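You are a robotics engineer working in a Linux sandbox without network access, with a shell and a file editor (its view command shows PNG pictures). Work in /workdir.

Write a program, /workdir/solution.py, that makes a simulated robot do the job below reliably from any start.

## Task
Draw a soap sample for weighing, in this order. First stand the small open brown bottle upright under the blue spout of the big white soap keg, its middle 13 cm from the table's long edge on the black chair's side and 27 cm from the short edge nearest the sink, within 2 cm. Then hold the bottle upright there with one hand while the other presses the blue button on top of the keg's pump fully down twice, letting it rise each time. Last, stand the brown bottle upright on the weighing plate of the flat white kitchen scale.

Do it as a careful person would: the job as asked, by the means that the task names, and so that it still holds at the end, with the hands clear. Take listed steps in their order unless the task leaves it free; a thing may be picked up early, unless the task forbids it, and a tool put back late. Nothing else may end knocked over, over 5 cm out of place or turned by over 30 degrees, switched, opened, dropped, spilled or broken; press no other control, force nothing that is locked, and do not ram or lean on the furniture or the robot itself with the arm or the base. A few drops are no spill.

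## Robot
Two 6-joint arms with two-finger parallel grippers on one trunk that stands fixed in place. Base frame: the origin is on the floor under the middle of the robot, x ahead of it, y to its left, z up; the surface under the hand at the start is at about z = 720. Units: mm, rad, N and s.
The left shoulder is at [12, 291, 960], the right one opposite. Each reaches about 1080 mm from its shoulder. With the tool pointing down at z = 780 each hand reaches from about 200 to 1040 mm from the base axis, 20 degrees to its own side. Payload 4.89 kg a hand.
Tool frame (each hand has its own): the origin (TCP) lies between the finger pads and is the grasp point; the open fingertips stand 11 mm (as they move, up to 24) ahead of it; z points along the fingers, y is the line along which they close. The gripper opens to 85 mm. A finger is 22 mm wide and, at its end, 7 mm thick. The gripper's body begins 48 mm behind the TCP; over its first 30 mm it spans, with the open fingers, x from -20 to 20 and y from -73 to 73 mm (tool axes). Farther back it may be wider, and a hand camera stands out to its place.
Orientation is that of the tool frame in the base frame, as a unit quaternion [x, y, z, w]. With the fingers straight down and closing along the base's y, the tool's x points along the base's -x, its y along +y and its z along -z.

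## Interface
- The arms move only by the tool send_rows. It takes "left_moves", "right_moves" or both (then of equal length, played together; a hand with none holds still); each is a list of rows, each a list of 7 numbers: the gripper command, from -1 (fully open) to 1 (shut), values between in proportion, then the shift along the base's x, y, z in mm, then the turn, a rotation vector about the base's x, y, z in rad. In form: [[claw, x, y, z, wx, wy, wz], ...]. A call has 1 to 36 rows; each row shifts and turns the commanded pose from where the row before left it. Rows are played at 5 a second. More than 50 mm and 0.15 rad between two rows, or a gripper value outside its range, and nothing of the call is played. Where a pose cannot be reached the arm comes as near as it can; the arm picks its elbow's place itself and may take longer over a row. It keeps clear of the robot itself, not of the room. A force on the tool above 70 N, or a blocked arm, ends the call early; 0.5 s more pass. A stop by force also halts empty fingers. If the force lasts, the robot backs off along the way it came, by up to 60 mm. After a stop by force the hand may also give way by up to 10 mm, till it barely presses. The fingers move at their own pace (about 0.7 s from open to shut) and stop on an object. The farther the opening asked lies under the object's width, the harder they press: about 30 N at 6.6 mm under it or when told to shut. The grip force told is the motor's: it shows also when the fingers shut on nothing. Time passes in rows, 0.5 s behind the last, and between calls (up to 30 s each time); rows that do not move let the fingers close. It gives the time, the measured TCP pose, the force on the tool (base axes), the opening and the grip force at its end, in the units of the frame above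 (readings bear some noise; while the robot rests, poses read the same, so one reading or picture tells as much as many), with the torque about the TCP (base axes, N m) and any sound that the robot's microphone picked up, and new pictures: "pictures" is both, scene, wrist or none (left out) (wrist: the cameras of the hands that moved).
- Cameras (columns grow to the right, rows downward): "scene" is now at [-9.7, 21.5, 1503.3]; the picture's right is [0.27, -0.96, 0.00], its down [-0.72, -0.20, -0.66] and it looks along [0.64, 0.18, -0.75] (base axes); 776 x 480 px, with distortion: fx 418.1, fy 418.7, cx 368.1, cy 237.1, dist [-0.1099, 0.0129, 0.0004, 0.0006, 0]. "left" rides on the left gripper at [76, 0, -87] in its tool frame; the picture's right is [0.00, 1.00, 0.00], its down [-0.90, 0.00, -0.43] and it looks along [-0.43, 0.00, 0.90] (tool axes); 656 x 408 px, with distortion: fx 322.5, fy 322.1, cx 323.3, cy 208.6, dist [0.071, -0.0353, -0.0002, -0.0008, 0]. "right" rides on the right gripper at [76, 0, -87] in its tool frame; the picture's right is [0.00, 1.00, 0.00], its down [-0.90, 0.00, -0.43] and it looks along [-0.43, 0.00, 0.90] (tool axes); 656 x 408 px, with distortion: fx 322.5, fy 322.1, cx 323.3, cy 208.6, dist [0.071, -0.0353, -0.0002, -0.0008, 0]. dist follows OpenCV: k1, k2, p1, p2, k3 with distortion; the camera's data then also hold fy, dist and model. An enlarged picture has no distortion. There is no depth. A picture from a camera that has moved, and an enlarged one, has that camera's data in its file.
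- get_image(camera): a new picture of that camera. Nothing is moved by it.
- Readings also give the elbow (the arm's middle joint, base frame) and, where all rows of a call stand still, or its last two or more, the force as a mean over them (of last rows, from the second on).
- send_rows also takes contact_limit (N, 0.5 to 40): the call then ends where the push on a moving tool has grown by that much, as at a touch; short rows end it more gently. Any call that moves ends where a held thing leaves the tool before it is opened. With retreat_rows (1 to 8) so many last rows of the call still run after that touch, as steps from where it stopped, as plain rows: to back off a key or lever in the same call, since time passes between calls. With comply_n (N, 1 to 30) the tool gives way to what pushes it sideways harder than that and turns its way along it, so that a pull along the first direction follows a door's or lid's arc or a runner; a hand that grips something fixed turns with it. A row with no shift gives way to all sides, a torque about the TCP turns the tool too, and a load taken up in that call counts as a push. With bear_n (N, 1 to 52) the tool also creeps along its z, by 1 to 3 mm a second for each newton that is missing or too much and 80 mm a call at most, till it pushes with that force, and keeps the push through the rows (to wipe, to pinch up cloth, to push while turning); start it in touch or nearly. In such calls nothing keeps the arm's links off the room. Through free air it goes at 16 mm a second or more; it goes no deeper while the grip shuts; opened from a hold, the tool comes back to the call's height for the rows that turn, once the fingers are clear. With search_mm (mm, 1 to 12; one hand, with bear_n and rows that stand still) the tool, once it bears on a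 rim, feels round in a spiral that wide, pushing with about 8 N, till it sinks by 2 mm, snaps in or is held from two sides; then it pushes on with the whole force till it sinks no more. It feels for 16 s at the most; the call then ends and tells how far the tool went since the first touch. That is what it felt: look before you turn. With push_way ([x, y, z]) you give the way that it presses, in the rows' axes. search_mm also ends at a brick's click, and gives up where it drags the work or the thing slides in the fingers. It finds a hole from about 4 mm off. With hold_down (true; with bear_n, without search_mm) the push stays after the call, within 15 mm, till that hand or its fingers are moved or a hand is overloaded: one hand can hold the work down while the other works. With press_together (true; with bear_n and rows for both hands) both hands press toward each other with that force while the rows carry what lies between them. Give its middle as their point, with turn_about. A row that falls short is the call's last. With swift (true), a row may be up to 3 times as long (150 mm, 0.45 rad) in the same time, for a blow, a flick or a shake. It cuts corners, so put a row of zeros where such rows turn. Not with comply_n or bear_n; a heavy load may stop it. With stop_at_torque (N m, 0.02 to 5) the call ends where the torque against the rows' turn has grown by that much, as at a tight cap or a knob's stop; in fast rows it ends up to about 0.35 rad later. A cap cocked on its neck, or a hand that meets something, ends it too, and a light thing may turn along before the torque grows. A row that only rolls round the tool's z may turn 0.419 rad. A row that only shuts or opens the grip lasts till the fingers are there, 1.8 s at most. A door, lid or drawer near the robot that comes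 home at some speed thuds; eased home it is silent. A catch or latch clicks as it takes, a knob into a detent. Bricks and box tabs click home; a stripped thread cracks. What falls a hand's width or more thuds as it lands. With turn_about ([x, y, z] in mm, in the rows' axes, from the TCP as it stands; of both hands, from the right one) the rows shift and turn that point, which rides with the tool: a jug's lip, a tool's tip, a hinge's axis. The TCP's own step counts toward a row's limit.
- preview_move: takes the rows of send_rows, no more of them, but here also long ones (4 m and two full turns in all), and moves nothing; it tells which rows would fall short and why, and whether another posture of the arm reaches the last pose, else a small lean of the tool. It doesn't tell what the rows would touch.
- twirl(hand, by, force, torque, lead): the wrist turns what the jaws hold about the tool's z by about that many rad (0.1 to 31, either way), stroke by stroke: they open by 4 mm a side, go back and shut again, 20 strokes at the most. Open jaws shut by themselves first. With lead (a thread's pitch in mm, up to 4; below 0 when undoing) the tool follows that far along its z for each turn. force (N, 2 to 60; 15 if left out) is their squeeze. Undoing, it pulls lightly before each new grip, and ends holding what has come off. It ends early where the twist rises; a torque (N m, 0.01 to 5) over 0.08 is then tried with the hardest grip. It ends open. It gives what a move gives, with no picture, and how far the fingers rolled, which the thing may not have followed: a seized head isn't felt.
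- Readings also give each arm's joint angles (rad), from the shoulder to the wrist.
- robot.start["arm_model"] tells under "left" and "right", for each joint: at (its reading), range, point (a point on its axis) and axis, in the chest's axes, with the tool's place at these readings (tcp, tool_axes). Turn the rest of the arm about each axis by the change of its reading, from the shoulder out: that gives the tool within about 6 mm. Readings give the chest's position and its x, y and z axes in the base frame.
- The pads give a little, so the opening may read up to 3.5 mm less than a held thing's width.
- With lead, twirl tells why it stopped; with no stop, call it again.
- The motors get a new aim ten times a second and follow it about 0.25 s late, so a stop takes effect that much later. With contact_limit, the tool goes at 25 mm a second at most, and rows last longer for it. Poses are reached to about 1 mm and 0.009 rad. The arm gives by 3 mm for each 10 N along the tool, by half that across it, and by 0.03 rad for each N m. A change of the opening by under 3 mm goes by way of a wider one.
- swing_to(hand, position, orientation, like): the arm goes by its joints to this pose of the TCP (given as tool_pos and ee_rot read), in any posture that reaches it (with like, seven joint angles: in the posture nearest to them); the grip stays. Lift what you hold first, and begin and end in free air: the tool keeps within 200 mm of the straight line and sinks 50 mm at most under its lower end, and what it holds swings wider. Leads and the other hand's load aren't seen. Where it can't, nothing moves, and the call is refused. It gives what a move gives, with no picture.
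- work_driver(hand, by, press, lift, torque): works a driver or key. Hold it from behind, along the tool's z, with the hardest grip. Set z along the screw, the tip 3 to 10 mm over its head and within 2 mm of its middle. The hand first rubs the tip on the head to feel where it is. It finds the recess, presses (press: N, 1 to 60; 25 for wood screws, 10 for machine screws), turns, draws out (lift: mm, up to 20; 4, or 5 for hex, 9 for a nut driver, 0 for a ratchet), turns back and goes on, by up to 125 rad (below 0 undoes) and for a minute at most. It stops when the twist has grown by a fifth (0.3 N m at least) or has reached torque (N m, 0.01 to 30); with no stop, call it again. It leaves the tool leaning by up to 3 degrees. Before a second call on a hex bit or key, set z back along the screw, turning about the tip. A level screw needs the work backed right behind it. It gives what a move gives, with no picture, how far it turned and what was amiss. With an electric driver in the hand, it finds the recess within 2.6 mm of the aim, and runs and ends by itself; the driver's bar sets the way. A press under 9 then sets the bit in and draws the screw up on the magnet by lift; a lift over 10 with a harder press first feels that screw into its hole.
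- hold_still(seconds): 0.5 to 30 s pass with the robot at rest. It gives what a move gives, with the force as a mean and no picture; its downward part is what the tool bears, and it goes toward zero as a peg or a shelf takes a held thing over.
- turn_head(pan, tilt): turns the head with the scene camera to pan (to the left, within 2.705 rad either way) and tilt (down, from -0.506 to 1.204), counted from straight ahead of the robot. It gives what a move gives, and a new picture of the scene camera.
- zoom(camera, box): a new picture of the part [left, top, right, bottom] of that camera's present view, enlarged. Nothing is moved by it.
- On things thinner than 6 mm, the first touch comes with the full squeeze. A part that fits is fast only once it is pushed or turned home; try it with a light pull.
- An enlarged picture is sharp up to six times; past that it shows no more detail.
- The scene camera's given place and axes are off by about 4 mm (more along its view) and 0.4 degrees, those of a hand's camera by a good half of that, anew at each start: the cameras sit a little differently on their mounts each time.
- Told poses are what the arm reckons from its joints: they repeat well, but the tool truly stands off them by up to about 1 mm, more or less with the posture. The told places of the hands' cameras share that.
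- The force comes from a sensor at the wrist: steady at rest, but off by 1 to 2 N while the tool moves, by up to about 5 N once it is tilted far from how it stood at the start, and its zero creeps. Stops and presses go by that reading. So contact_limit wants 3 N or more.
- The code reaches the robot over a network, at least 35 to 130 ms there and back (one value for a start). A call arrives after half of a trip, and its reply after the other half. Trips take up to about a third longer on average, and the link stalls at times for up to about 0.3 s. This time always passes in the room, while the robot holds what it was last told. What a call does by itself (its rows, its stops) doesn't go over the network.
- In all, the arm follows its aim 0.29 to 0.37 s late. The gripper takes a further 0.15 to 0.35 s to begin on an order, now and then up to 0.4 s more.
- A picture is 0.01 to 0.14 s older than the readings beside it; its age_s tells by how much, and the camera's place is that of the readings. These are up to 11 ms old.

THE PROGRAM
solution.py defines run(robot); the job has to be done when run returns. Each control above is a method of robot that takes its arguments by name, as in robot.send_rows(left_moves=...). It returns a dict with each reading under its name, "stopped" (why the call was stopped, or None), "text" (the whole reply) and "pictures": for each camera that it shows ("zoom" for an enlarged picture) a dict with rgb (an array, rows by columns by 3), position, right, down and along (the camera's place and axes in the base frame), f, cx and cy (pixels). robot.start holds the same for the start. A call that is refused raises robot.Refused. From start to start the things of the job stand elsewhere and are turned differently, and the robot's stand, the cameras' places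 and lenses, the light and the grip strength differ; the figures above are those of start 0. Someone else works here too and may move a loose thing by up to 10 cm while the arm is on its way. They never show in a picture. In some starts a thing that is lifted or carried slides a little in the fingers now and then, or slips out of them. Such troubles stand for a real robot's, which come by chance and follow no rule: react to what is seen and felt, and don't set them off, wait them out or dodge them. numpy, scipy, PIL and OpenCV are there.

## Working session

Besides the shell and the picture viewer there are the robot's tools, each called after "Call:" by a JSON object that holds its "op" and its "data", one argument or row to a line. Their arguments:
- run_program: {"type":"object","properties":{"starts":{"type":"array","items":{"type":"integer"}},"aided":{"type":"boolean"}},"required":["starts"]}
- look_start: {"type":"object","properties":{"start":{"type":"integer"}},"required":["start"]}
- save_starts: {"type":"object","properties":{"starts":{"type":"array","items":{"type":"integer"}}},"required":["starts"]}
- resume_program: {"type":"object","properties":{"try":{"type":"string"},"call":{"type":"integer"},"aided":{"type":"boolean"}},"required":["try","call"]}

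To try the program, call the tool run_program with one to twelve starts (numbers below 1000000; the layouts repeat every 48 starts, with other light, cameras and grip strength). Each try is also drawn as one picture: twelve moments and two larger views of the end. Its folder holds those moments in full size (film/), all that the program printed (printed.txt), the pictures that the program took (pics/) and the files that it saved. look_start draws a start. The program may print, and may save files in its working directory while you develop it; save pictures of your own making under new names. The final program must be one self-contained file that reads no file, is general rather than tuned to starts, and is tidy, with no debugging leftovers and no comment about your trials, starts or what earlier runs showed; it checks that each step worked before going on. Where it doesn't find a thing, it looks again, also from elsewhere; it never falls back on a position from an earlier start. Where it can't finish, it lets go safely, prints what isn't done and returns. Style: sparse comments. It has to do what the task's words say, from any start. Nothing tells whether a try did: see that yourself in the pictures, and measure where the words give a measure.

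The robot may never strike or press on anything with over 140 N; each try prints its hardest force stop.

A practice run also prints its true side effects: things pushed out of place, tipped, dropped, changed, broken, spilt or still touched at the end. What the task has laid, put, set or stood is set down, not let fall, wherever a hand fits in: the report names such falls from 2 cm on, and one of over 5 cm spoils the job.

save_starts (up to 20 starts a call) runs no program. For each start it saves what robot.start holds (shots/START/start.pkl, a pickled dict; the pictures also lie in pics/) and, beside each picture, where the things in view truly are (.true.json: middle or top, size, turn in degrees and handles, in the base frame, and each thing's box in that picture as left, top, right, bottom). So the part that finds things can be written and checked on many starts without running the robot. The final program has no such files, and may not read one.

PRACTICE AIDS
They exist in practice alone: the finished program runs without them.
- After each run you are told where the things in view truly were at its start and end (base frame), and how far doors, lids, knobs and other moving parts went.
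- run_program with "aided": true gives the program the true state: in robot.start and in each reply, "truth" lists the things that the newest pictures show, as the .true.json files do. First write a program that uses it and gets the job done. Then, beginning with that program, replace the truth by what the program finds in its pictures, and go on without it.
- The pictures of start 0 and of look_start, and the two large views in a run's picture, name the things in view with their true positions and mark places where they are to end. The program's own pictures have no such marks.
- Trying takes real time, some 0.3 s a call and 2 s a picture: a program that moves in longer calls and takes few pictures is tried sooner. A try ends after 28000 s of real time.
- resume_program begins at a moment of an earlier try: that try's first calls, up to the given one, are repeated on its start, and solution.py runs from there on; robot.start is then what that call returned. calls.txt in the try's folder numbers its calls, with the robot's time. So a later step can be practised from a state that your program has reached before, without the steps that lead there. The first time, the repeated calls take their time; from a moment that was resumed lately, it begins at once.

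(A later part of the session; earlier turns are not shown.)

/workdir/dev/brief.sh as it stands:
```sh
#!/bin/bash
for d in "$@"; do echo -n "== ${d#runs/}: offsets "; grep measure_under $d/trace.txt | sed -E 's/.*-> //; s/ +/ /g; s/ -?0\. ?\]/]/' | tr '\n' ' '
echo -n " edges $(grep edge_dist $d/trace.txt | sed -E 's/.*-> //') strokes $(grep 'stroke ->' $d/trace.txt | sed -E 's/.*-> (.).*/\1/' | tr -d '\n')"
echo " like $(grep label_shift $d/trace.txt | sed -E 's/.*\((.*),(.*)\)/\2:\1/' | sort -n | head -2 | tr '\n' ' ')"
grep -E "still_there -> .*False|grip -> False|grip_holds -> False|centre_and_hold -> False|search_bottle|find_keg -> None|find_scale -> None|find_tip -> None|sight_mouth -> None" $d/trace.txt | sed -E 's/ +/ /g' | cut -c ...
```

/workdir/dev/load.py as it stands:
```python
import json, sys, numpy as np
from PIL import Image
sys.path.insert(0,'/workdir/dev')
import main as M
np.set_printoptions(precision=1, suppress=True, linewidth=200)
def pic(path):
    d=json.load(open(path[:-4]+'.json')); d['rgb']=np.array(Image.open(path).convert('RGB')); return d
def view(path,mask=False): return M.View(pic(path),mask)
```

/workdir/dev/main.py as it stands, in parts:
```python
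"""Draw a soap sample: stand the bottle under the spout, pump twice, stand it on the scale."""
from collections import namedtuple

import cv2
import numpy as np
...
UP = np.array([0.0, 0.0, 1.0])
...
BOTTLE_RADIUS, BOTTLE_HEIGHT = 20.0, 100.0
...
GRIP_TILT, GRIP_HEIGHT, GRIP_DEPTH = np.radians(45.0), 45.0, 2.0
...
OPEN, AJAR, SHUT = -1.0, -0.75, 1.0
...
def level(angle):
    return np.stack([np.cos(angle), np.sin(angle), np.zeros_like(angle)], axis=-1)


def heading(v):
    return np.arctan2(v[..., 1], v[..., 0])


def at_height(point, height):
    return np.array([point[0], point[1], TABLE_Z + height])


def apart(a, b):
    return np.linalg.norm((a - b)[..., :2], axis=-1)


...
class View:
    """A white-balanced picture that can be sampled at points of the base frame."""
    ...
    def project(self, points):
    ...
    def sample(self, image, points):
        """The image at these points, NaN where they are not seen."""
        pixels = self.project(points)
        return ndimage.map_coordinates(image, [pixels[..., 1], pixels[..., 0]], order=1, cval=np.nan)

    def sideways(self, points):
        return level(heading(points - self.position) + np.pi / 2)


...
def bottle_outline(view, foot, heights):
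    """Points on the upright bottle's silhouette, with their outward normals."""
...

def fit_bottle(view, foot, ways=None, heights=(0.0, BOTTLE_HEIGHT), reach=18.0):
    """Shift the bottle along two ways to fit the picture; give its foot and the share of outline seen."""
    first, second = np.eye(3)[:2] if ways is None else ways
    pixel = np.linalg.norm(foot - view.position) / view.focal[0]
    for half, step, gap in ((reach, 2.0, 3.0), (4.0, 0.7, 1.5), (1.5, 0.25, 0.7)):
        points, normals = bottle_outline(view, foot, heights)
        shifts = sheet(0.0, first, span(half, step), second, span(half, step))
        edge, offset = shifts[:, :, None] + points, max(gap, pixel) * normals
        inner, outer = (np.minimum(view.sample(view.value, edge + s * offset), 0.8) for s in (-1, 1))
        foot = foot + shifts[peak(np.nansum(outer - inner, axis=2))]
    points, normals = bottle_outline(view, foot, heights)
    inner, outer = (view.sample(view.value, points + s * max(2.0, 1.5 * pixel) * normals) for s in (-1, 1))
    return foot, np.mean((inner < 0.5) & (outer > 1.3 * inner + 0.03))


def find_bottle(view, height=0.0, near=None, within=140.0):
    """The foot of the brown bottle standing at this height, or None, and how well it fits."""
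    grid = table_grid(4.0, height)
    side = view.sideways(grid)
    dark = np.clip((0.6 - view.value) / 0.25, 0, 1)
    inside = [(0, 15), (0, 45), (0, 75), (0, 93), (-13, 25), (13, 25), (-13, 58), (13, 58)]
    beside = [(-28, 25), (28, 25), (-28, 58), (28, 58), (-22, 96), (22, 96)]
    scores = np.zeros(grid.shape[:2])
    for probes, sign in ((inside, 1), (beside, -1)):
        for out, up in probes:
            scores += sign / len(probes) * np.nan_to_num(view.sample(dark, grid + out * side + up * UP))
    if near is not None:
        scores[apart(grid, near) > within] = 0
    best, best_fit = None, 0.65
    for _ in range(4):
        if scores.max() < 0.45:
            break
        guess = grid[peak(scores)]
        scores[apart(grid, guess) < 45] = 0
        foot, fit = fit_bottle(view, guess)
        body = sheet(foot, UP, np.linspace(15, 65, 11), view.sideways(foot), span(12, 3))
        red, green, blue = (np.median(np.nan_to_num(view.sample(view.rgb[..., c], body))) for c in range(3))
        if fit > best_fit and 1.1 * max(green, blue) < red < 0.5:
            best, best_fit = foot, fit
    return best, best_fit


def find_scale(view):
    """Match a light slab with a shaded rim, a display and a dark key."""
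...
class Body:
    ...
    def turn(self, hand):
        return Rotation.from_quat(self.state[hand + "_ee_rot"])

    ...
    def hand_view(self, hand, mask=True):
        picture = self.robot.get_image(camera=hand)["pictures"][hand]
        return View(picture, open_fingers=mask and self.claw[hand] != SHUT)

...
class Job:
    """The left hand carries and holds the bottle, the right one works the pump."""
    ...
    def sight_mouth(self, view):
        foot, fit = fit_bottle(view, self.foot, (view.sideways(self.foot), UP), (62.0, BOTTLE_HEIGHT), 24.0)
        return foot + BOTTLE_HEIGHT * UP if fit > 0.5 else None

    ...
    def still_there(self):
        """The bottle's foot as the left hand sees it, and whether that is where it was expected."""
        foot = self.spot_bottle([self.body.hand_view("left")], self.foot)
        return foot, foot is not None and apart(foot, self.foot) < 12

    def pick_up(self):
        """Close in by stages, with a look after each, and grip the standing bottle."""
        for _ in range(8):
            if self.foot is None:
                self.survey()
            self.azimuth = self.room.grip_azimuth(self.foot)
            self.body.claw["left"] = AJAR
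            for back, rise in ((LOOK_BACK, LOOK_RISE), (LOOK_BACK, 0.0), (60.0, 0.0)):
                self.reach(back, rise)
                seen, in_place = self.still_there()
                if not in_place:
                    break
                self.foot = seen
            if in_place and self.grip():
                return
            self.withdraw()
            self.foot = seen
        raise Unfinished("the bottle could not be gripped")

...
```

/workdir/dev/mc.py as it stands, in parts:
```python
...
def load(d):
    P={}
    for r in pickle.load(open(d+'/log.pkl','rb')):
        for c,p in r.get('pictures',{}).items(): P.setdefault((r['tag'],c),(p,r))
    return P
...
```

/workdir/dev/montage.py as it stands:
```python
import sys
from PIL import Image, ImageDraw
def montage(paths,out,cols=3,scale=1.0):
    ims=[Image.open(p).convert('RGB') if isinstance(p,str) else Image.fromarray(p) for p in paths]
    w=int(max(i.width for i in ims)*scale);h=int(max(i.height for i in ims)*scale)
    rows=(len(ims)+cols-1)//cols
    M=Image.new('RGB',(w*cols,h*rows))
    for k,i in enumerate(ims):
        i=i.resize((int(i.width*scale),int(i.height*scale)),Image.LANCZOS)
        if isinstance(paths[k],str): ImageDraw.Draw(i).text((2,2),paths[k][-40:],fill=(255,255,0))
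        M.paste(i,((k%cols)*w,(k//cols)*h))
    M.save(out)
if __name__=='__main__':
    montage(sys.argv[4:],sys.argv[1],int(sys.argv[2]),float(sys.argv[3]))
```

```bash
cd /workdir && sed -n 12,75p runs/009_start6/trace.txt | grep -vE "spot_bottle|play" | sed -E 's/ +/ /g' | cut -c1-150; ls runs/009_start6/pics | grep png | head -26 | tr '\n' ' '; echo; for s in 5 9; do grep label_shift runs/009_start$s/trace.txt | sed -E 's/ +label_shift -> //' | tr '\n' ' '; echo; done
```

```text
9.8 find_bottle -> ([492.4 85.8 720. ],1.00)
9.8 find_bottle -> (None,0.65)
9.8 find_bottle -> (None,0.65)
9.8 survey -> (V[ 509 145 1226],V[ 624 -190 1288]) keg([ 869.2 -208.3 1046. ],[867.3 -58.3 855. ]) scale([650. 187.5 738. ],-0.02) foot[492.4 85.8 720
9.8 edge_distances -> [120. 270.]
9.8 grip_azimuth -> -0.26
14.6 find_bottle -> ([488.6 87. 720. ],0.80)
14.6 still_there -> ([488.6 87. 720. ],True)
16.4 find_bottle -> ([495.6 85. 720. ],0.69)
16.4 still_there -> ([495.6 85. 720. ],True)
18.3 find_bottle -> (None,0.65)
18.3 find_bottle -> (None,0.65)
18.3 still_there -> (None,False)
21.9 withdraw -> None
24.4 find_scale -> ([650. 187.5 738. ],-0.02)
24.4 find_bottle -> ([492.4 85.8 720. ],1.00)
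24.4 find_bottle -> (None,0.65)
24.4 find_bottle -> (None,0.65)
24.4 survey -> (V[ 503 135 1228],V[ 625 -188 1288]) keg([ 869.2 -208.3 1046. ],[867.3 -58.3 855. ]) scale([650. 187.5 738. ],-0.02) foot[492.4 85.8 72
24.4 grip_azimuth -> -0.26
28.9 find_bottle -> ([488.7 87. 720. ],0.82)
28.9 still_there -> ([488.7 87. 720. ],True)
30.8 find_bottle -> (None,0.65)
30.8 find_bottle -> (None,0.65)
30.8 still_there -> (None,False)
32.7 withdraw -> None
35.3 find_scale -> ([650. 187.5 738. ],-0.02)
35.3 find_bottle -> ([492.4 86. 720. ],1.00)
35.3 find_bottle -> (None,0.65)
35.3 find_bottle -> (None,0.65)
35.3 survey -> (V[ 502 137 1226],V[ 624 -188 1288]) keg([ 869.2 -208.3 1046. ],[867.3 -58.3 855. ]) scale([650. 187.5 738. ],-0.02) foot[492.4 86. 720
35.3 grip_azimuth -> -0.26
39.8 find_bottle -> ([488.3 87.2 720. ],0.79)
39.8 still_there -> ([488.3 87.2 720. ],True)
41.6 find_bottle -> ([492.8 85.8 720. ],0.75)
41.6 still_there -> ([492.8 85.8 720. ],True)
43.5 find_bottle -> (None,0.65)
43.5 find_bottle -> (None,0.65)
43.5 still_there -> (None,False)
000_left.png 000_right.png 000_scene.png 002_scene.png 005_right.png 008_left.png 009_right.png 011_left.png 014_left.png 016_left.png 021_left.png 022_right.png 025_left.png 027_left.png 031_left.png 032_right.png 034_left.png 037_left.png 039_left.png 044_left.png 045_right.png 048_left.png 050_left.png 052_left.png 056_left.png 058_left.png 
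24.2(0.00,0.98) 25.9(1.50,0.93) 27.6(1.50,0.94) 29.8(1.50,0.94) 31.7(1.50,0.94) 33.6(1.50,0.91) 35.5(1.50,0.91) 37.4(1.50,0.91) 39.3(1.50,0.91) 56.1(0.00,0.99) 73.5(0.00,0.99) 113.6(0.00,0.98) 115.5(3.31,0.81) 117.4(3.31,0.81) 119.3(3.31,0.81) 121.2(3.31,0.81) 123.2(3.31,0.81) 124.7(3.31,0.80) 126.5(3.31,0.80) 128.4(3.31,0.80) 130.1(3.31,0.80) 132.0(3.31,0.80) 
22.6(0.00,0.91) 24.2(0.00,0.90) 25.8(0.00,0.91) 27.3(0.00,0.91) 41.6(0.00,0.92) 42.7(0.00,0.92) 56.7(0.00,0.94) 72.7(0.00,0.93) 110.5(0.00,0.91) 112.0(2.95,0.86) 113.8(2.95,0.86) 115.5(2.95,0.84) 117.3(2.95,0.84) 119.0(2.95,0.82) 120.4(2.95,0.81) 122.0(2.95,0.83) 123.7(2.95,0.84) 125.5(2.95,0.84) 127.0(2.95,0.85) 
```

```bash
cd /workdir && P=runs/009_start6/pics && python3 dev/montage.py /tmp/m.png 3 0.85 $P/008_left.png $P/011_left.png $P/014_left.png $P/016_left.png $P/027_left.png $P/052_left.png
```

```text
(no output)
```

View /tmp/m.png

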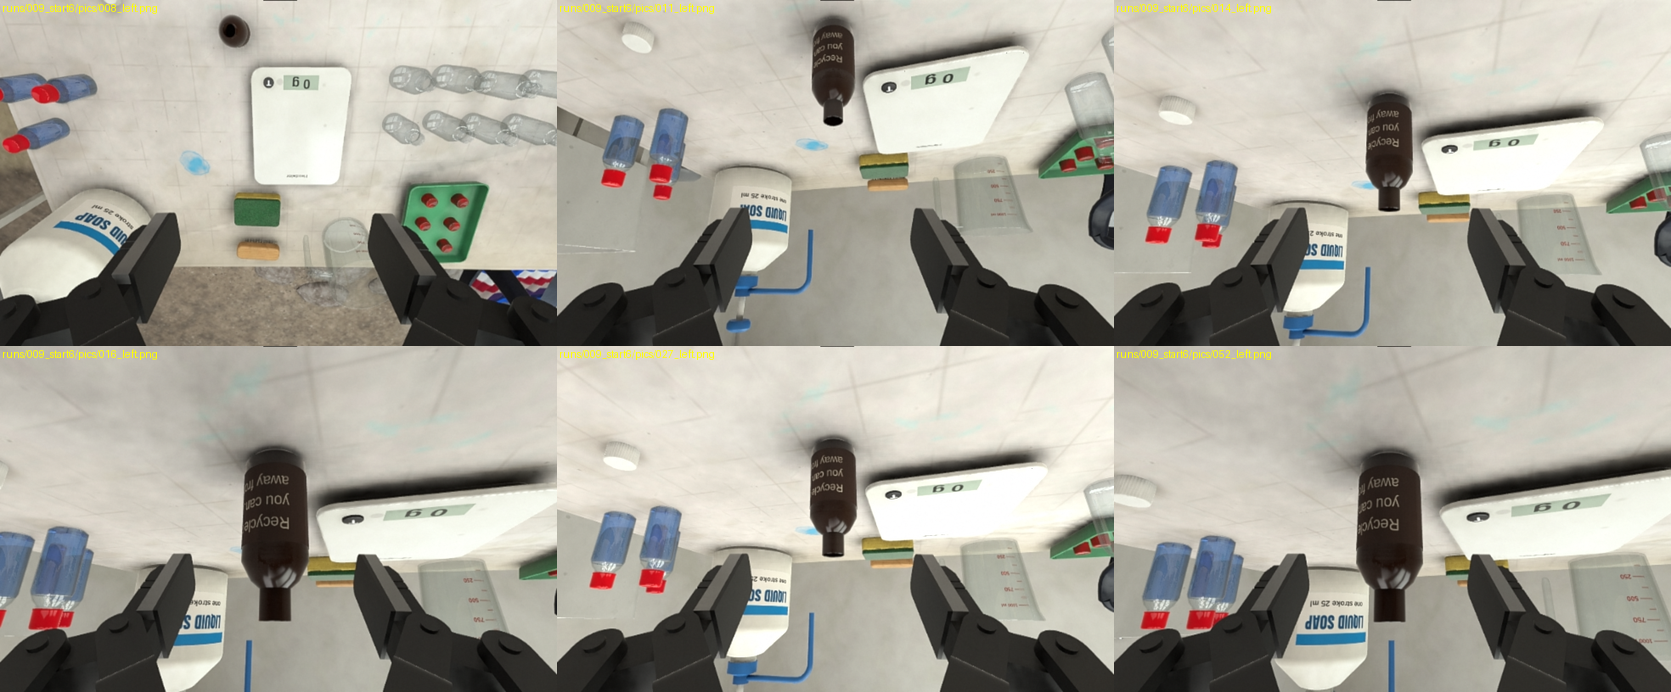

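```bash
cd /workdir && cat >> dev/load.py <<'EOF'
import cv2
def overlay(path,v,foot,heights=(0,100),k=3,half=(70,120)):
    im=np.array(Image.open(path).convert('RGB')); im=cv2.resize(im,None,fx=k,fy=k,interpolation=cv2.INTER_CUBIC)
    pts,_=M.bottle_outline(v,foot,heights); px=(v.project(pts)+0.5)*k-0.5
    for p in px: cv2.circle(im,(int(round(p[0])),int(round(p[1]))),2,(0,255,0),-1)
    c=px.mean(axis=0).astype(int); im=np.pad(im,((half[1]*k,)*2,(half[0]*k,)*2,(0,0)))
    return im[c[1]:c[1]+2*half[1]*k,c[0]:c[0]+2*half[0]*k]
EOF
cat > /tmp/t.py <<'EOF'
import sys; sys.path.insert(0,'/workdir/dev')
from load import *
from montage import montage
ims=[]
for n in ('011','014','016'):
    p=f'/workdir/runs/009_start6/pics/{n}_left.png'; v=view(p,True)
    true=np.array([496,86,720.])
    f,fit=M.fit_bottle(v,true); print(n,f,fit,v.position)
    ims+= [overlay(p,v,true),overlay(p,v,f)]
montage(ims,'/tmp/m.png',6,0.7)
EOF
python3 /tmp/t.py; grep -o "w3[0-9.]*" runs/009_start6/trace.txt | sort | uniq -c; grep -E "play -> False" runs/009_start6/trace.txt | cut -c1-80; python3 -c "
import json,glob
for s in (6,5):
    for f in glob.glob(f'shots/{s}/pics/*scene*.true.json'):
        d=json.load(open(f)); d=d if isinstance(d,list) else d.get('things',d)
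        print([x for x in d if 'brown' in str(x)])"
```

```text
011 [488.6  87.  720. ] 0.7950819672131147 [290.4 137.8 946.1]
014 [488.8  87.8 720. ] 0.6475409836065574 [287.1 141.  865.5]
016 [495.7  84.8 720. ] 0.7226890756302521 [341.4 124.9 816.4]
     22 w38.7
     24 w39.3
86.3    play -> False L[867.0, -57.6, 767.1] w38.7 R[699.4, -188.9, 1199.9] F-0.
101.7    play -> False L[875.0, -64.9, 766.6] w39.3 R[699.4, -188.9, 1200.0] F-0
120.1   play -> False L[875.4, -65.1, 766.7] w39.3 R[864.6, -209.7, 1080.5] F1.0
137.3   play -> False L[875.1, -65.3, 766.7] w39.3 R[864.4, -209.8, 1080.4] F0.9
194.5    play -> False L[667.6, 187.6, 784.2] w38.7 R[699.4, -188.4, 1200.9] F-0
[{'name': 'brown bottle', 'centre': [496.0, 86.0, 770.0], 'size': [40.0, 40.0, 100.0], 'yaw': 16.0, 'tilt': 0, 'foot_top_z': [720.0, 820.0], 'box': [313, 350, 333, 387]}]
[{'name': 'brown bottle', 'centre': [568.0, 8.0, 770.0], 'size': [40.0, 40.0, 100.0], 'yaw': -75.0, 'tilt': 0, 'foot_top_z': [720.0, 820.0], 'box': [383, 312, 403, 351]}]
```

View /tmp/m.png

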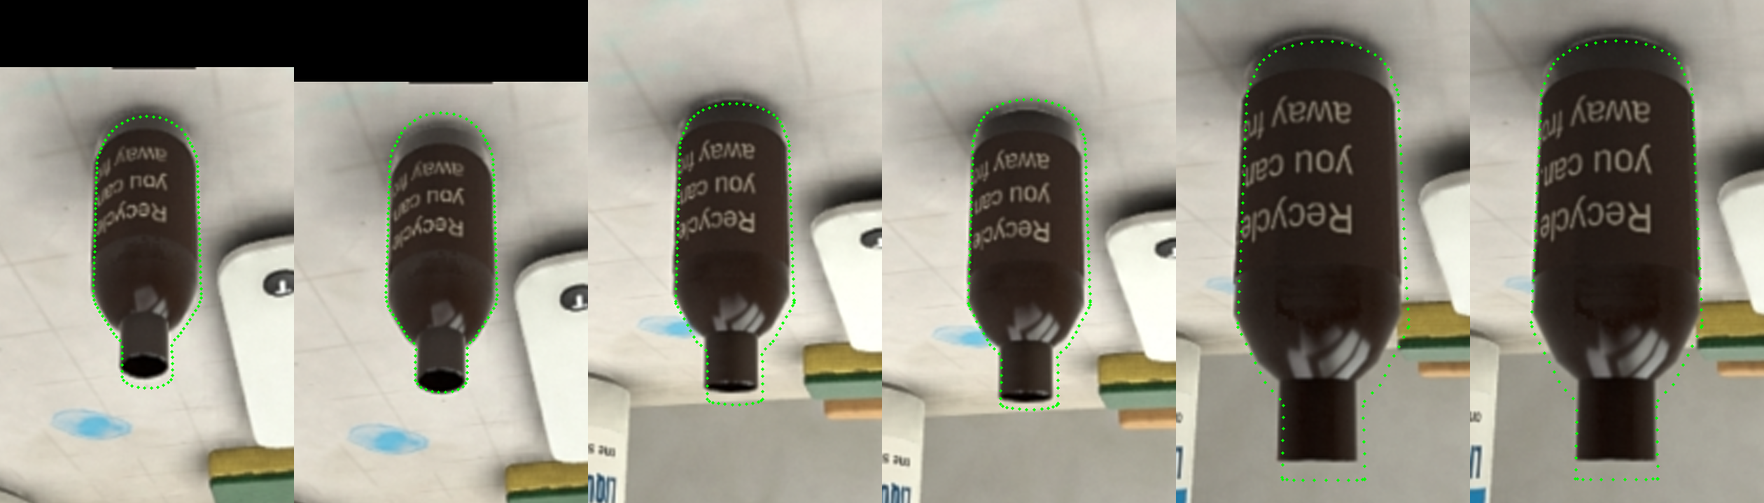

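```bash
cd /workdir && cp dev/main.py dev/main_v1.py && python3 - <<'EOF'
s=open('dev/main.py').read()
a=s.index("def fit_bottle("); b=s.index("def find_bottle(")
s=s[:a]+'''def fit_bottle(view, foot, ways, heights=(0.0, BOTTLE_HEIGHT)):
    """Shift the bottle by up to each way to fit the picture; give its foot and the share of outline seen."""
    pixel = np.linalg.norm(foot - view.position) / view.focal[0]
    for half, count, gap in ((1.0, 13, 3.0), (0.25, 9, 1.5), (0.08, 9, 0.7), (0.02, 5, 0.7)):
        points, normals = bottle_outline(view, foot, heights)
        shifts = np.array(list(product(np.linspace(-half, half, count), repeat=len(ways)))) @ ways
        edge, offset = shifts[:, None] + points, max(gap, pixel) * normals
        inner, outer = (np.minimum(view.sample(view.value, edge + s * offset), 0.8) for s in (-1, 1))
        foot = foot + shifts[np.argmax(np.nansum(outer - inner, axis=1))]
    points, normals = bottle_outline(view, foot, heights)
    inner, outer = (view.sample(view.value, points + s * max(2.0, 1.5 * pixel) * normals) for s in (-1, 1))
    return foot, np.mean((inner < 0.5) & (outer > 1.3 * inner + 0.03))


'''+s[b:]
s=s.replace("from collections import namedtuple\n","from collections import namedtuple\nfrom itertools import product\n")
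s=s.replace('''        foot, fit = fit_bottle(view, guess)
''','''        # A camera that looks along the table needs some play in height for its mounting error.
        flatness = apart(guess, view.position) / np.linalg.norm(guess + GRIP_HEIGHT * UP - view.position)
        foot, fit = fit_bottle(view, guess, np.diag([18.0, 18.0, 6.0 * flatness ** 4]))
''')
s=s.replace("            best, best_fit = foot, fit\n","            best, best_fit = at_height(foot, height), fit\n")
s=s.replace('''        foot, fit = fit_bottle(view, self.foot, (view.sideways(self.foot), UP), (62.0, BOTTLE_HEIGHT), 24.0)
''','''        ways = 24.0 * np.array([view.sideways(self.foot), UP])
        foot, fit = fit_bottle(view, self.foot, ways, heights=(62.0, BOTTLE_HEIGHT))
''')
open('dev/main.py','w').write(s)
EOF
cat > dev/test4.py <<'EOF'
import sys,glob,json,re,time; sys.path.insert(0,'/workdir/dev')
from load import *
import main_v1 as O
from multiprocessing import Pool
def truth(s):
    for f in glob.glob(f'/workdir/shots/{s%48}/pics/*.true.json'):
        d=json.load(open(f)); d=d if isinstance(d,list) else d.get('things',d)
        for x in d:
            if x['name']=='brown bottle': return np.array(x['centre'])-[0,0,50]
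def job(d):
    s=int(d.split('start')[1]); t=truth(s)
    ps=sorted(glob.glob(d+'/pics/*_left.png'))[1:5]
    out=f'{s:3d} '
    for mod in (O,M):
        for p in ps:
            v=mod.View(pic(p),True); t0=time.time(); f,fit=mod.find_bottle(v,0.0,t)
            al=M.level(M.heading(t-v.position))
            out+= '   None      ' if f is None else f'{(f-t)@al:5.1f},{(f-t)@v.sideways(t):4.1f} {int(fit*99):2d}'
            out+='|'
        out+='|'
    return out+f'{time.time()-t0:.1f}'
with Pool(4) as P:
    for o in P.map(job,sorted(sum((glob.glob(f'/workdir/runs/{r}_start*') for r in sys.argv[1:]),[]))): print(o)
EOF
python3 dev/test4.py 007 008 009
```

```text
  1  -2.9, 0.5 99| -1.4, 2.8 89| -0.4, 2.3 91|  3.7, 2.2 96|| -3.3, 0.5 98| -0.7, 2.8 89| -1.6, 2.3 91| -0.2, 2.2 96||1.0
  0    None      | -3.3,-3.2 86| -3.1,-3.0 93|  1.2,-3.1 90||   None      | -0.2,-3.3 89| -0.1,-3.0 96|  0.1,-3.0 97||1.0
 10   0.5, 2.0 97|  2.6,-2.1 87|  1.0,-2.0 94|  5.9,-2.2 98||  0.2, 1.8 97|  6.2,-2.2 90|  7.1,-2.2 97|  7.0,-2.3 99||0.9
 14   1.4,-0.4 97| -0.4,-0.7 81| -3.0,-0.4 87|  4.2,-0.4 89||  1.0,-0.4 97|  3.4,-0.8 86| -0.9,-0.5 90|  2.7,-0.4 90||0.8
 16   2.0, 1.3 99| -2.5,-0.9 89| -2.5,-0.8 94|  2.5,-0.6 95||  2.1, 1.3 99|  0.5,-0.9 91|  5.9,-0.8 99|  3.3,-0.4 98||1.0
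  2   2.5,-0.2 99| -0.6,-0.1 88| -0.1,-0.3 98| -0.6,-0.2 96||  2.1,-0.3 99|  0.5,-0.2 89| -4.2,-0.3 94| -0.2,-0.2 97||1.0
  3  -5.3,-2.1 97| -2.7,-1.2 71| -2.4,-1.2 83|  3.0,-1.2 75|| -4.8,-2.2 97|  1.6,-1.1 81| -1.2,-1.3 88|  3.1,-1.3 92||0.8
 11   0.1,-2.3 99| -5.0,-0.8 79| -3.1,-0.5 92| -0.2,-0.2 88||  0.0,-2.3 99| -1.7,-0.8 86|  1.6,-0.5 99|  5.2, 0.0 97||0.9
 12  -1.0,-3.3 99| -5.4,-1.1 89| -6.6,-0.8 91| -0.2,-0.7 81|| -0.9,-3.4 99| -0.6,-1.0 90|  3.0,-0.9 99|  1.8,-0.6 97||0.8
 13  -2.6, 0.3 99| -2.1, 2.1 91|  0.5, 2.3 99|  0.3, 2.4 99|| -2.6, 0.3 99|  3.6, 2.2 94|  0.7, 2.4 99|  1.5, 2.5 99||0.9
 15  -6.8, 0.8 85| -2.1, 1.6 88| -0.2, 1.3 95|  5.3, 1.4 84|| -6.6, 0.8 88| -0.1, 1.6 89|  6.8, 1.4 99|  7.2, 1.3 95||1.0
 17   1.0,-1.3 70| -0.7,-0.6 90|  2.2,-0.8 99| -0.7,-0.8 99||  1.3,-1.3 70|  0.9,-0.5 92|  3.9,-0.9 99|  1.4,-0.9 99||0.9
 18  -1.7, 0.4 97| -3.1,-0.7 88| -3.2,-0.5 95|  1.0, 0.0 95|| -1.9, 0.4 97| -0.1,-0.6 90|  2.9,-0.4 99|  1.4,-0.1 99||1.0
  4   0.5, 0.9 99| -0.0, 1.9 95|  3.6, 1.8 97| -3.0, 1.7 85||  0.2, 0.9 99| -1.6, 1.9 94| -0.2, 1.7 97| -0.9, 1.8 97||0.9
  5   2.8,-0.3 99| -1.7,-2.1 90|  1.4,-2.4 98| -1.9,-1.9 97||  2.7,-0.2 99|  3.3,-2.2 94| -1.2,-2.4 97| -1.1,-1.9 96||0.9
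  6   1.0,-3.4 99| -7.5,-0.9 78| -0.1,-1.0 68|   None      ||  1.0,-3.4 99| -3.4,-1.1 89| -2.0,-1.1 94|  6.3,-1.6 93||0.7
  7  -0.5,-4.2 99| -2.2,-1.1 90| -2.8,-1.2 96|  0.0,-1.0 95||  0.1,-4.2 99| -0.2,-1.2 94|  2.9,-1.2 99| -0.2,-1.1 95||0.4
  8   1.5,-4.6 99| -3.4,-3.6 91| -2.8,-3.5 95| -2.7,-3.5 97||  1.5,-4.5 99| -0.8,-3.6 92|  3.5,-3.6 99|  1.7,-3.5 99||0.4
  9   1.3, 1.3 70|  2.8,-0.1 88|  5.4,-0.2 95|  8.7, 0.2 95||  2.6, 1.3 70|  6.4, 0.1 92|  3.8,-0.2 94|  7.0, 0.3 95||0.4
```

```bash
cd /workdir && python3 - <<'EOF'
s=open('dev/main.py').read()
s=s.replace('''                    break
                self.foot = seen
''','''                    break
                self.foot = np.r_[(self.foot + seen)[:2] / 2, seen[2]]
''')
s=s.replace("apart(foot, self.foot) < 12","apart(foot, self.foot) < 15")
open('dev/main.py','w').write(s)
EOF
cat > dev/extra.py <<'EOF'

_gh = Job.grip_holds
def grip_holds(self):
    if self.body.turn("right").apply(UP)[2] < -0.99 and getattr(self, "pumped", False):
        find_scale(self.body.hand_view("right"))
    return _gh(self)
Job.grip_holds = grip_holds
_sos = Job.stand_on_scale
def stand_on_scale(self):
    self.pumped = True
    self.body.claw["right"] = OPEN
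    _sos(self)
Job.stand_on_scale = stand_on_scale
EOF
cat dev/main.py dev/extra.py dev/trace.py > solution.py; grep -n 'claw\["right"\]' dev/main.py
```

```text
799:        self.body.claw["right"] = SHUT
```

Call:
{"op": "run_program", "data": {
  "starts": [19,54,96,147,202,254,303,353]
}}

```text
start 19: the program ran to its end; ended at 163 s after 135 calls; force stops 0; side effects: none; picture: runs/010_start19/film.png
truly, at the start (base frame, mm): brown bottle middle [517.0, 37.0, 770.0], turned -56.0 degrees; filling spot top [920.0, -10.0, 720.0], turned 180.0 degrees; soap pump middle [920.0, -160.0, 1040.0], slid to -0.0 (shut 0.0, open 40.0); kitchen scale pan top [723.0, 240.0, 738.0], turned -90.0 degrees
truly, at the end (base frame, mm): brown bottle middle [720.0, 238.0, 788.0], turned -32.0 degrees; filling spot top [920.0, -10.0, 720.0], turned 180.0 degrees; soap pump middle [920.0, -160.0, 1040.0], slid to -0.0 (shut 0.0, open 40.0); kitchen scale pan top [723.0, 240.0, 738.0], turned -90.0 degrees; bottle cap middle [705.0, -200.0, 817.0], turned 180.0 degrees; bottle cap middle [630.0, -130.0, 817.0], turned 180.0 degrees; kitchen scale tare button middle [619.0, 185.0, 739.0], slid to -0.0 (shut 0.0, open 2.0); bottle cap middle [630.0, -210.0, 817.0], turned 180.0 degrees; soap keg middle [920.0, -127.0, 855.0], turned 180.0 degrees; kitchen scale middle [705.0, 240.0, 729.0], turned -90.0 degrees; small bottle middle [613.0, 410.0, 772.0], turned 60.0 degrees; small soap bottle middle [705.0, -200.0, 772.0], turned 180.0 degrees; small bottle middle [692.0, 413.0, 772.0], turned 100.0 degrees
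truly, parts that move: soap pump slides from 0 (shut) to 40 (open) mm: -0 at the start, -0 to 40 on the way, -0 at the end; kitchen scale tare button slides from 0 (shut) to 2 (open) mm: -0 at the start, -0 to -0 on the way, -0 at the end
The sample is drawn and stands on the scale.

start 54: the program ran to its end; ended at 199 s after 178 calls; force stops 0; side effects: none; picture: runs/010_start54/film.png
truly, at the start (base frame, mm): brown bottle middle [496.0, 86.0, 770.0], turned 16.0 degrees; filling spot top [870.0, -60.0, 720.0], turned 180.0 degrees; soap pump middle [870.0, -210.0, 1040.0], slid to -0.0 (shut 0.0, open 40.0); kitchen scale pan top [673.0, 190.0, 738.0], turned -90.0 degrees
truly, at the end (base frame, mm): brown bottle middle [672.0, 189.0, 788.0], turned 45.0 degrees; filling spot top [870.0, -60.0, 720.0], turned 180.0 degrees; soap pump middle [870.0, -210.0, 1040.0], slid to -0.0 (shut 0.0, open 40.0); kitchen scale pan top [673.0, 190.0, 738.0], turned -90.0 degrees; bottle cap middle [655.0, -250.0, 817.0], turned 180.0 degrees; bottle cap middle [580.0, -180.0, 817.0], turned 180.0 degrees; kitchen scale tare button middle [569.0, 135.0, 739.0], slid to -0.0 (shut 0.0, open 2.0); bottle cap middle [580.0, -260.0, 817.0], turned 180.0 degrees; soap keg middle [870.0, -177.0, 855.0], turned 180.0 degrees; kitchen scale middle [655.0, 190.0, 729.0], turned -90.0 degrees; small bottle middle [563.0, 360.0, 772.0], turned 60.0 degrees; small soap bottle middle [655.0, -250.0, 772.0], turned 180.0 degrees; small bottle middle [642.0, 363.0, 772.0], turned 100.0 degrees
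truly, parts that move: soap pump slides from 0 (shut) to 40 (open) mm: -0 at the start, -0 to 40 on the way, -0 at the end; kitchen scale tare button slides from 0 (shut) to 2 (open) mm: -0 at the start, -0 to -0 on the way, -0 at the end
The sample is drawn and stands on the scale.

start 96: the program ran to its end; ended at 172 s after 147 calls; force stops 0; side effects: none; picture: runs/010_start96/film.png
truly, at the start (base frame, mm): brown bottle middle [783.0, 10.0, 770.0], turned 105.0 degrees; filling spot top [820.0, -60.0, 720.0], turned -180.0 degrees; soap pump middle [820.0, -210.0, 1040.0], slid to -0.0 (shut 0.0, open 40.0); kitchen scale pan top [623.0, 190.0, 738.0], turned -90.0 degrees
truly, at the end (base frame, mm): brown bottle middle [619.0, 193.0, 788.0], turned 93.0 degrees; filling spot top [820.0, -60.0, 720.0], turned -180.0 degrees; soap pump middle [820.0, -210.0, 1040.0], slid to -0.0 (shut 0.0, open 40.0); kitchen scale pan top [623.0, 190.0, 738.0], turned -90.0 degrees; bottle cap middle [605.0, -250.0, 817.0], turned -180.0 degrees; bottle cap middle [530.0, -180.0, 817.0], turned -180.0 degrees; kitchen scale tare button middle [519.0, 135.0, 739.0], slid to -0.0 (shut 0.0, open 2.0); bottle cap middle [530.0, -260.0, 817.0], turned -180.0 degrees; soap keg middle [820.0, -177.0, 855.0], turned -180.0 degrees; kitchen scale middle [605.0, 190.0, 729.0], turned -90.0 degrees; small bottle middle [512.0, 360.0, 772.0], turned 60.0 degrees; small bottle middle [592.0, 363.0, 772.0], turned 100.0 degrees; small soap bottle middle [605.0, -250.0, 772.0], turned -180.0 degrees
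truly, parts that move: soap pump slides from 0 (shut) to 40 (open) mm: -0 at the start, -0 to 40 on the way, -0 at the end; kitchen scale tare button slides from 0 (shut) to 2 (open) mm: -0 at the start, -0 to -0 on the way, -0 at the end
The sample is drawn and stands on the scale.

start 147: the program ran to its end; ended at 162 s after 133 calls; force stops 0; side effects: none; picture: runs/010_start147/film.png
truly, at the start (base frame, mm): brown bottle middle [671.0, -96.0, 770.0], turned -161.0 degrees; filling spot top [820.0, -10.0, 720.0], turned 180.0 degrees; soap pump middle [820.0, -160.0, 1040.0], slid to -0.0 (shut 0.0, open 40.0); kitchen scale pan top [623.0, 240.0, 738.0], turned -90.0 degrees; bottle cap middle [530.0, -210.0, 817.0], turned 180.0 degrees
truly, at the end (base frame, mm): brown bottle middle [620.0, 242.0, 788.0], turned -133.0 degrees; filling spot top [820.0, -10.0, 720.0], turned 180.0 degrees; soap pump middle [820.0, -160.0, 1040.0], slid to -0.0 (shut 0.0, open 40.0); kitchen scale pan top [623.0, 240.0, 738.0], turned -90.0 degrees; bottle cap middle [605.0, -200.0, 817.0], turned 180.0 degrees; kitchen scale tare button middle [519.0, 185.0, 739.0], slid to -0.0 (shut 0.0, open 2.0); bottle cap middle [530.0, -130.0, 817.0], turned 180.0 degrees; bottle cap middle [530.0, -210.0, 817.0], turned 180.0 degrees; soap keg middle [820.0, -127.0, 855.0], turned 180.0 degrees; kitchen scale middle [605.0, 240.0, 729.0], turned -90.0 degrees; small bottle middle [513.0, 410.0, 772.0], turned 60.0 degrees; small bottle middle [592.0, 413.0, 772.0], turned 100.0 degrees; small soap bottle middle [605.0, -200.0, 772.0], turned 180.0 degrees
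truly, parts that move: soap pump slides from 0 (shut) to 40 (open) mm: -0 at the start, -0 to 40 on the way, -0 at the end; kitchen scale tare button slides from 0 (shut) to 2 (open) mm: -0 at the start, -0 to -0 on the way, -0 at the end
The sample is drawn and stands on the scale.

start 202: the program ran to its end; ended at 237 s after 199 calls; force stops 0; side effects: none; picture: runs/010_start202/film.png
truly, at the start (base frame, mm): brown bottle middle [439.0, -90.0, 770.0], turned -103.0 degrees; filling spot top [820.0, 40.0, 720.0], turned -180.0 degrees; soap pump middle [820.0, -110.0, 1040.0], slid to -0.0 (shut 0.0, open 40.0); kitchen scale pan top [623.0, 290.0, 738.0], turned -90.0 degrees
truly, at the end (base frame, mm): brown bottle middle [623.0, 283.0, 788.0], turned -75.0 degrees; filling spot top [820.0, 40.0, 720.0], turned -180.0 degrees; soap pump middle [820.0, -110.0, 1040.0], slid to -0.0 (shut 0.0, open 40.0); kitchen scale pan top [623.0, 290.0, 738.0], turned -90.0 degrees; bottle cap middle [605.0, -150.0, 817.0], turned -180.0 degrees; bottle cap middle [530.0, -80.0, 817.0], turned -180.0 degrees; kitchen scale tare button middle [519.0, 235.0, 739.0], slid to -0.0 (shut 0.0, open 2.0); bottle cap middle [530.0, -160.0, 817.0], turned -180.0 degrees; soap keg middle [820.0, -77.0, 855.0], turned -180.0 degrees; kitchen scale middle [605.0, 290.0, 729.0], turned -90.0 degrees; small bottle middle [512.0, 460.0, 772.0], turned 60.0 degrees; small soap bottle middle [605.0, -150.0, 772.0], turned -180.0 degrees; small bottle middle [592.0, 463.0, 772.0], turned 100.0 degrees
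truly, parts that move: soap pump slides from 0 (shut) to 40 (open) mm: -0 at the start, -0 to 40 on the way, -0 at the end; kitchen scale tare button slides from 0 (shut) to 2 (open) mm: -0 at the start, -0 to -0 on the way, -0 at the end
The sample is drawn and stands on the scale.

start 254: the program ran to its end; ended at 155 s after 131 calls; force stops 0; side effects: none; picture: runs/010_start254/film.png
truly, at the start (base frame, mm): brown bottle middle [737.0, -98.0, 770.0], turned -170.0 degrees; filling spot top [870.0, -10.0, 720.0], turned -180.0 degrees; soap pump middle [870.0, -160.0, 1040.0], slid to -0.0 (shut 0.0, open 40.0); kitchen scale pan top [673.0, 240.0, 738.0], turned -90.0 degrees
truly, at the end (base frame, mm): brown bottle middle [672.0, 240.0, 788.0], turned -145.0 degrees; filling spot top [870.0, -10.0, 720.0], turned -180.0 degrees; soap pump middle [870.0, -160.0, 1040.0], slid to -0.0 (shut 0.0, open 40.0); kitchen scale pan top [673.0, 240.0, 738.0], turned -90.0 degrees; bottle cap middle [655.0, -200.0, 817.0], turned -180.0 degrees; bottle cap middle [580.0, -130.0, 817.0], turned -180.0 degrees; kitchen scale tare button middle [569.0, 185.0, 739.0], slid to -0.0 (shut 0.0, open 2.0); bottle cap middle [580.0, -210.0, 817.0], turned -180.0 degrees; soap keg middle [870.0, -127.0, 855.0], turned 180.0 degrees; kitchen scale middle [655.0, 240.0, 729.0], turned -90.0 degrees; small bottle middle [562.0, 410.0, 772.0], turned 60.0 degrees; small bottle middle [642.0, 413.0, 772.0], turned 100.0 degrees; small soap bottle middle [655.0, -200.0, 772.0], turned -180.0 degrees
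truly, parts that move: soap pump slides from 0 (shut) to 40 (open) mm: -0 at the start, -0 to 40 on the way, -0 at the end; kitchen scale tare button slides from 0 (shut) to 2 (open) mm: -0 at the start, -0 to -0 on the way, -0 at the end
The sample is drawn and stands on the scale.

start 303: the program ran to its end; ended at 146 s after 122 calls; force stops 0; side effects: none; picture: runs/010_start303/film.png
truly, at the start (base frame, mm): brown bottle middle [650.0, 55.0, 770.0], turned -93.0 degrees; filling spot top [920.0, 40.0, 720.0], turned 180.0 degrees; soap pump middle [920.0, -110.0, 1040.0], slid to -0.0 (shut 0.0, open 40.0); kitchen scale pan top [723.0, 290.0, 738.0], turned -90.0 degrees; bottle cap middle [630.0, -160.0, 817.0], turned 180.0 degrees; bottle cap middle [630.0, -80.0, 817.0], turned 180.0 degrees
truly, at the end (base frame, mm): brown bottle middle [720.0, 291.0, 788.0], turned -67.0 degrees; filling spot top [920.0, 40.0, 720.0], turned 180.0 degrees; soap pump middle [920.0, -110.0, 1040.0], slid to -0.0 (shut 0.0, open 40.0); kitchen scale pan top [723.0, 290.0, 738.0], turned -90.0 degrees; bottle cap middle [705.0, -150.0, 817.0], turned 180.0 degrees; bottle cap middle [630.0, -80.0, 817.0], turned 180.0 degrees; kitchen scale tare button middle [619.0, 235.0, 739.0], slid to -0.0 (shut 0.0, open 2.0); bottle cap middle [630.0, -160.0, 817.0], turned 180.0 degrees; soap keg middle [920.0, -77.0, 855.0], turned 180.0 degrees; kitchen scale middle [705.0, 290.0, 729.0], turned -90.0 degrees; small bottle middle [613.0, 460.0, 772.0], turned 60.0 degrees; small bottle middle [692.0, 463.0, 772.0], turned 100.0 degrees; small soap bottle middle [705.0, -150.0, 772.0], turned 180.0 degrees
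truly, parts that move: soap pump slides from 0 (shut) to 40 (open) mm: -0 at the start, -0 to 40 on the way, -0 at the end; kitchen scale tare button slides from 0 (shut) to 2 (open) mm: -0 at the start, -0 to -0 on the way, -0 at the end
The sample is drawn and stands on the scale.

start 353: the program ran to its end; ended at 173 s after 146 calls; force stops 0; side effects: none; picture: runs/010_start353/film.png
truly, at the start (base frame, mm): brown bottle middle [472.0, 80.0, 770.0], turned -39.0 degrees; filling spot top [870.0, -10.0, 720.0], turned 180.0 degrees; soap pump middle [870.0, -160.0, 1040.0], slid to -0.0 (shut 0.0, open 40.0); kitchen scale pan top [673.0, 240.0, 738.0], turned -90.0 degrees
truly, at the end (base frame, mm): brown bottle middle [671.0, 238.0, 788.0], turned -15.0 degrees; filling spot top [870.0, -10.0, 720.0], turned 180.0 degrees; soap pump middle [870.0, -160.0, 1040.0], slid to -0.0 (shut 0.0, open 40.0); kitchen scale pan top [673.0, 240.0, 738.0], turned -90.0 degrees; bottle cap middle [655.0, -200.0, 817.0], turned 180.0 degrees; bottle cap middle [580.0, -130.0, 817.0], turned 180.0 degrees; kitchen scale tare button middle [569.0, 185.0, 739.0], slid to -0.0 (shut 0.0, open 2.0); bottle cap middle [580.0, -210.0, 817.0], turned 180.0 degrees; soap keg middle [870.0, -127.0, 855.0], turned 180.0 degrees; kitchen scale middle [655.0, 240.0, 729.0], turned -90.0 degrees; small bottle middle [563.0, 410.0, 772.0], turned 60.0 degrees; small soap bottle middle [655.0, -200.0, 772.0], turned 180.0 degrees; small bottle middle [642.0, 413.0, 772.0], turned 100.0 degrees
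truly, parts that move: soap pump slides from 0 (shut) to 40 (open) mm: -0 at the start, -0 to 40 on the way, -0 at the end; kitchen scale tare button slides from 0 (shut) to 2 (open) mm: -0 at the start, -0 to -0 on the way, -0 at the end
The sample is drawn and stands on the scale.
```

```bash
cd /workdir && sed -i 's/find_scale -> None|//' dev/brief.sh && dev/brief.sh runs/010_start*; for d in runs/010_start*; do awk '/pump_twice/{p=1} p' $d/trace.txt | grep find_scale | sed -E 's/.*-> //; s/ 738. *//; s/[][()]//g; s/ +/,/g; s/,-?0\.0[0-9]$//' | tr '\n' ' '; echo; done
```

```text
== 010_start147: offsets [-1.7 1.5] [ 0.7 0.3]  edges [128. 268.] strokes TT like 0.96:0.00 0.97:0.00 
== 010_start19: offsets [ 1.3 -0.3]  edges [120. 272.] strokes TT like 0.97:0.00 0.98:0.00 
     16.9 search_bottle -> [511.7 34.8 720. ];
== 010_start202: offsets [-1.6 2.7] [ 0.3 0.3]  edges [118. 278.] strokes TT like 0.18:7.51 0.22:15.00 
     136.2 grip_holds -> False;156.7 grip_holds -> False;178.8 grip_holds -> False;
== 010_start254: offsets [ 0.8 -3.2] [ 1.1 0.]  edges [126. 266.] strokes TT like 0.95:0.00 0.95:0.00 
== 010_start303: offsets [-0.7 0.6]  edges [126. 268.] strokes TT like 0.97:0.00 0.97:0.00 
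== 010_start353: offsets [-2. 0.5] [ 0.3 0.7]  edges [120. 268.] strokes TT like 0.95:0.00 0.96:0.00 
== 010_start54: offsets [-4.4 5.2] [ 0.2 0.1]  edges [130. 274.] strokes TT like 0.35:14.34 0.79:20.35 
     35.7 grip_holds -> False;145.1 grip_holds -> False;
== 010_start96: offsets [-1.8 1.] [ 0.4 0.3]  edges [128. 268.] strokes TT like 0.76:0.00 0.77:0.30 
     122.6 grip_holds -> False;
605.,240. None None None None None None None None None None 605.,242.5 605.,240. 
700.,237.5 707.5,240., None None None None None None None None 705.,240. 705.,242.5 705.,242.5 700.,237.5 
600.,285. None None None None None None None None None None None None None 607.5,295., 605.,295. 600.,285. 
652.5,240., None None None None None None None None 657.5,232.5 657.5,232.5 655.,235. 652.5,240., 
702.5,290., None None None None None None None None 705.,290. 702.5,290., 702.5,290., 702.5,290., 
655.,237.5 None None None None None None None None None 657.5,237.5 None 657.5,237.5 655.,237.5 
655.,187.5 657.5,190., 660.,187.5 None None None 655.,190. None 652.5,192.5 655.,190. 655.,190. 655.,190. 655.,190. 655.,187.5 
605.,190. 607.5,187.5 607.5,185., None None 607.5,187.5 None None None None 607.5,187.5 607.5,187.5 607.5,185., 607.5,185., 605.,190. 
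```

```bash
cd /workdir && cat > dev/at.py <<'EOF'
import sys,glob,re,os
# left pictures around failed grip checks
def pics_by_time(d,cam='left'):
    calls=[l.split() for l in open(d+'/calls.txt')]
    ts=[float(c[1]) for c in calls if c[3] in('get_image','zoom','turn_head')]
    ps=sorted(p for p in glob.glob(d+'/pics/*.png') if not os.path.basename(p).startswith('000'))
    return [(t,p) for t,p in zip(ts,ps) if cam in p]
if __name__=='__main__':
    sys.path.insert(0,'dev'); from montage import montage
    out=[]
    for d in sys.argv[1:]:
        tp=pics_by_time(d)
        for l in open(d+'/trace.txt'):
            if 'grip_holds -> False' in l:
                t=float(l.split()[0]); i=[k for k,(tt,_) in enumerate(tp) if tt>=t-0.05][0]
                out+=[tp[i-1][1],tp[i][1],tp[i+2][1]]
    montage(out,'/tmp/m.png',6,0.48)
EOF
python3 dev/at.py runs/010_start202 runs/010_start54 runs/010_start96; for s in 202 54 96; do grep -B2 -A6 "grip_holds -> False" runs/010_start$s/trace.txt | grep -E "play|label" | sed -E 's/ +/ /g; s/ R\[.*//' ; echo; done
```

```text
136.2 label_shift -> (14.09,0.34)
138.4 play -> False L[815.6, 41.9, 782.5] w38.8
139.7 play -> False L[815.5, 41.9, 782.5] w38.8
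141.5 play -> True L[815.5, 41.9, 782.5] w75.1
143.6 play -> True L[751.4, 106.6, 857.6] w75.1
156.7 label_shift -> (15.00,0.22)
158.9 play -> False L[813.6, 40.2, 783.7] w38.8
160.1 play -> False L[813.6, 40.2, 783.7] w38.8
161.7 play -> True L[813.5, 40.2, 783.7] w75.1
163.8 play -> True L[748.6, 104.5, 858.0] w75.1
178.8 label_shift -> (7.51,0.18)
181.0 play -> False L[782.3, 44.1, 783.9] w38.8
182.3 play -> False L[782.2, 44.2, 783.9] w38.8
184.1 play -> True L[782.2, 44.1, 784.0] w74.8
186.3 play -> True L[717.3, 109.8, 858.2] w75.1

35.7 play -> True L[755.8, 7.5, 783.1] w38.0
35.7 label_shift -> (20.35,0.79)
37.0 play -> False L[755.8, 7.7, 783.1] w38.0
38.2 play -> False L[755.7, 7.7, 783.1] w38.0
39.9 play -> True L[755.6, 7.7, 783.1] w74.4
42.0 play -> True L[691.8, 72.7, 858.2] w74.4
145.1 label_shift -> (14.34,0.35)
147.1 play -> False L[866.7, -59.8, 784.0] w38.7
148.3 play -> False L[866.6, -59.8, 784.0] w38.7
150.0 play -> True L[866.6, -59.8, 784.0] w74.0
152.1 play -> True L[802.6, 4.6, 858.2] w74.0

122.6 label_shift -> (5.08,0.82)
126.1 play -> False L[687.1, 28.4, 770.5] w38.2
127.3 play -> False L[687.1, 28.4, 770.5] w38.2
128.9 play -> True L[687.1, 28.4, 770.5] w74.5
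131.2 play -> True L[622.2, 94.0, 858.3] w74.5
```

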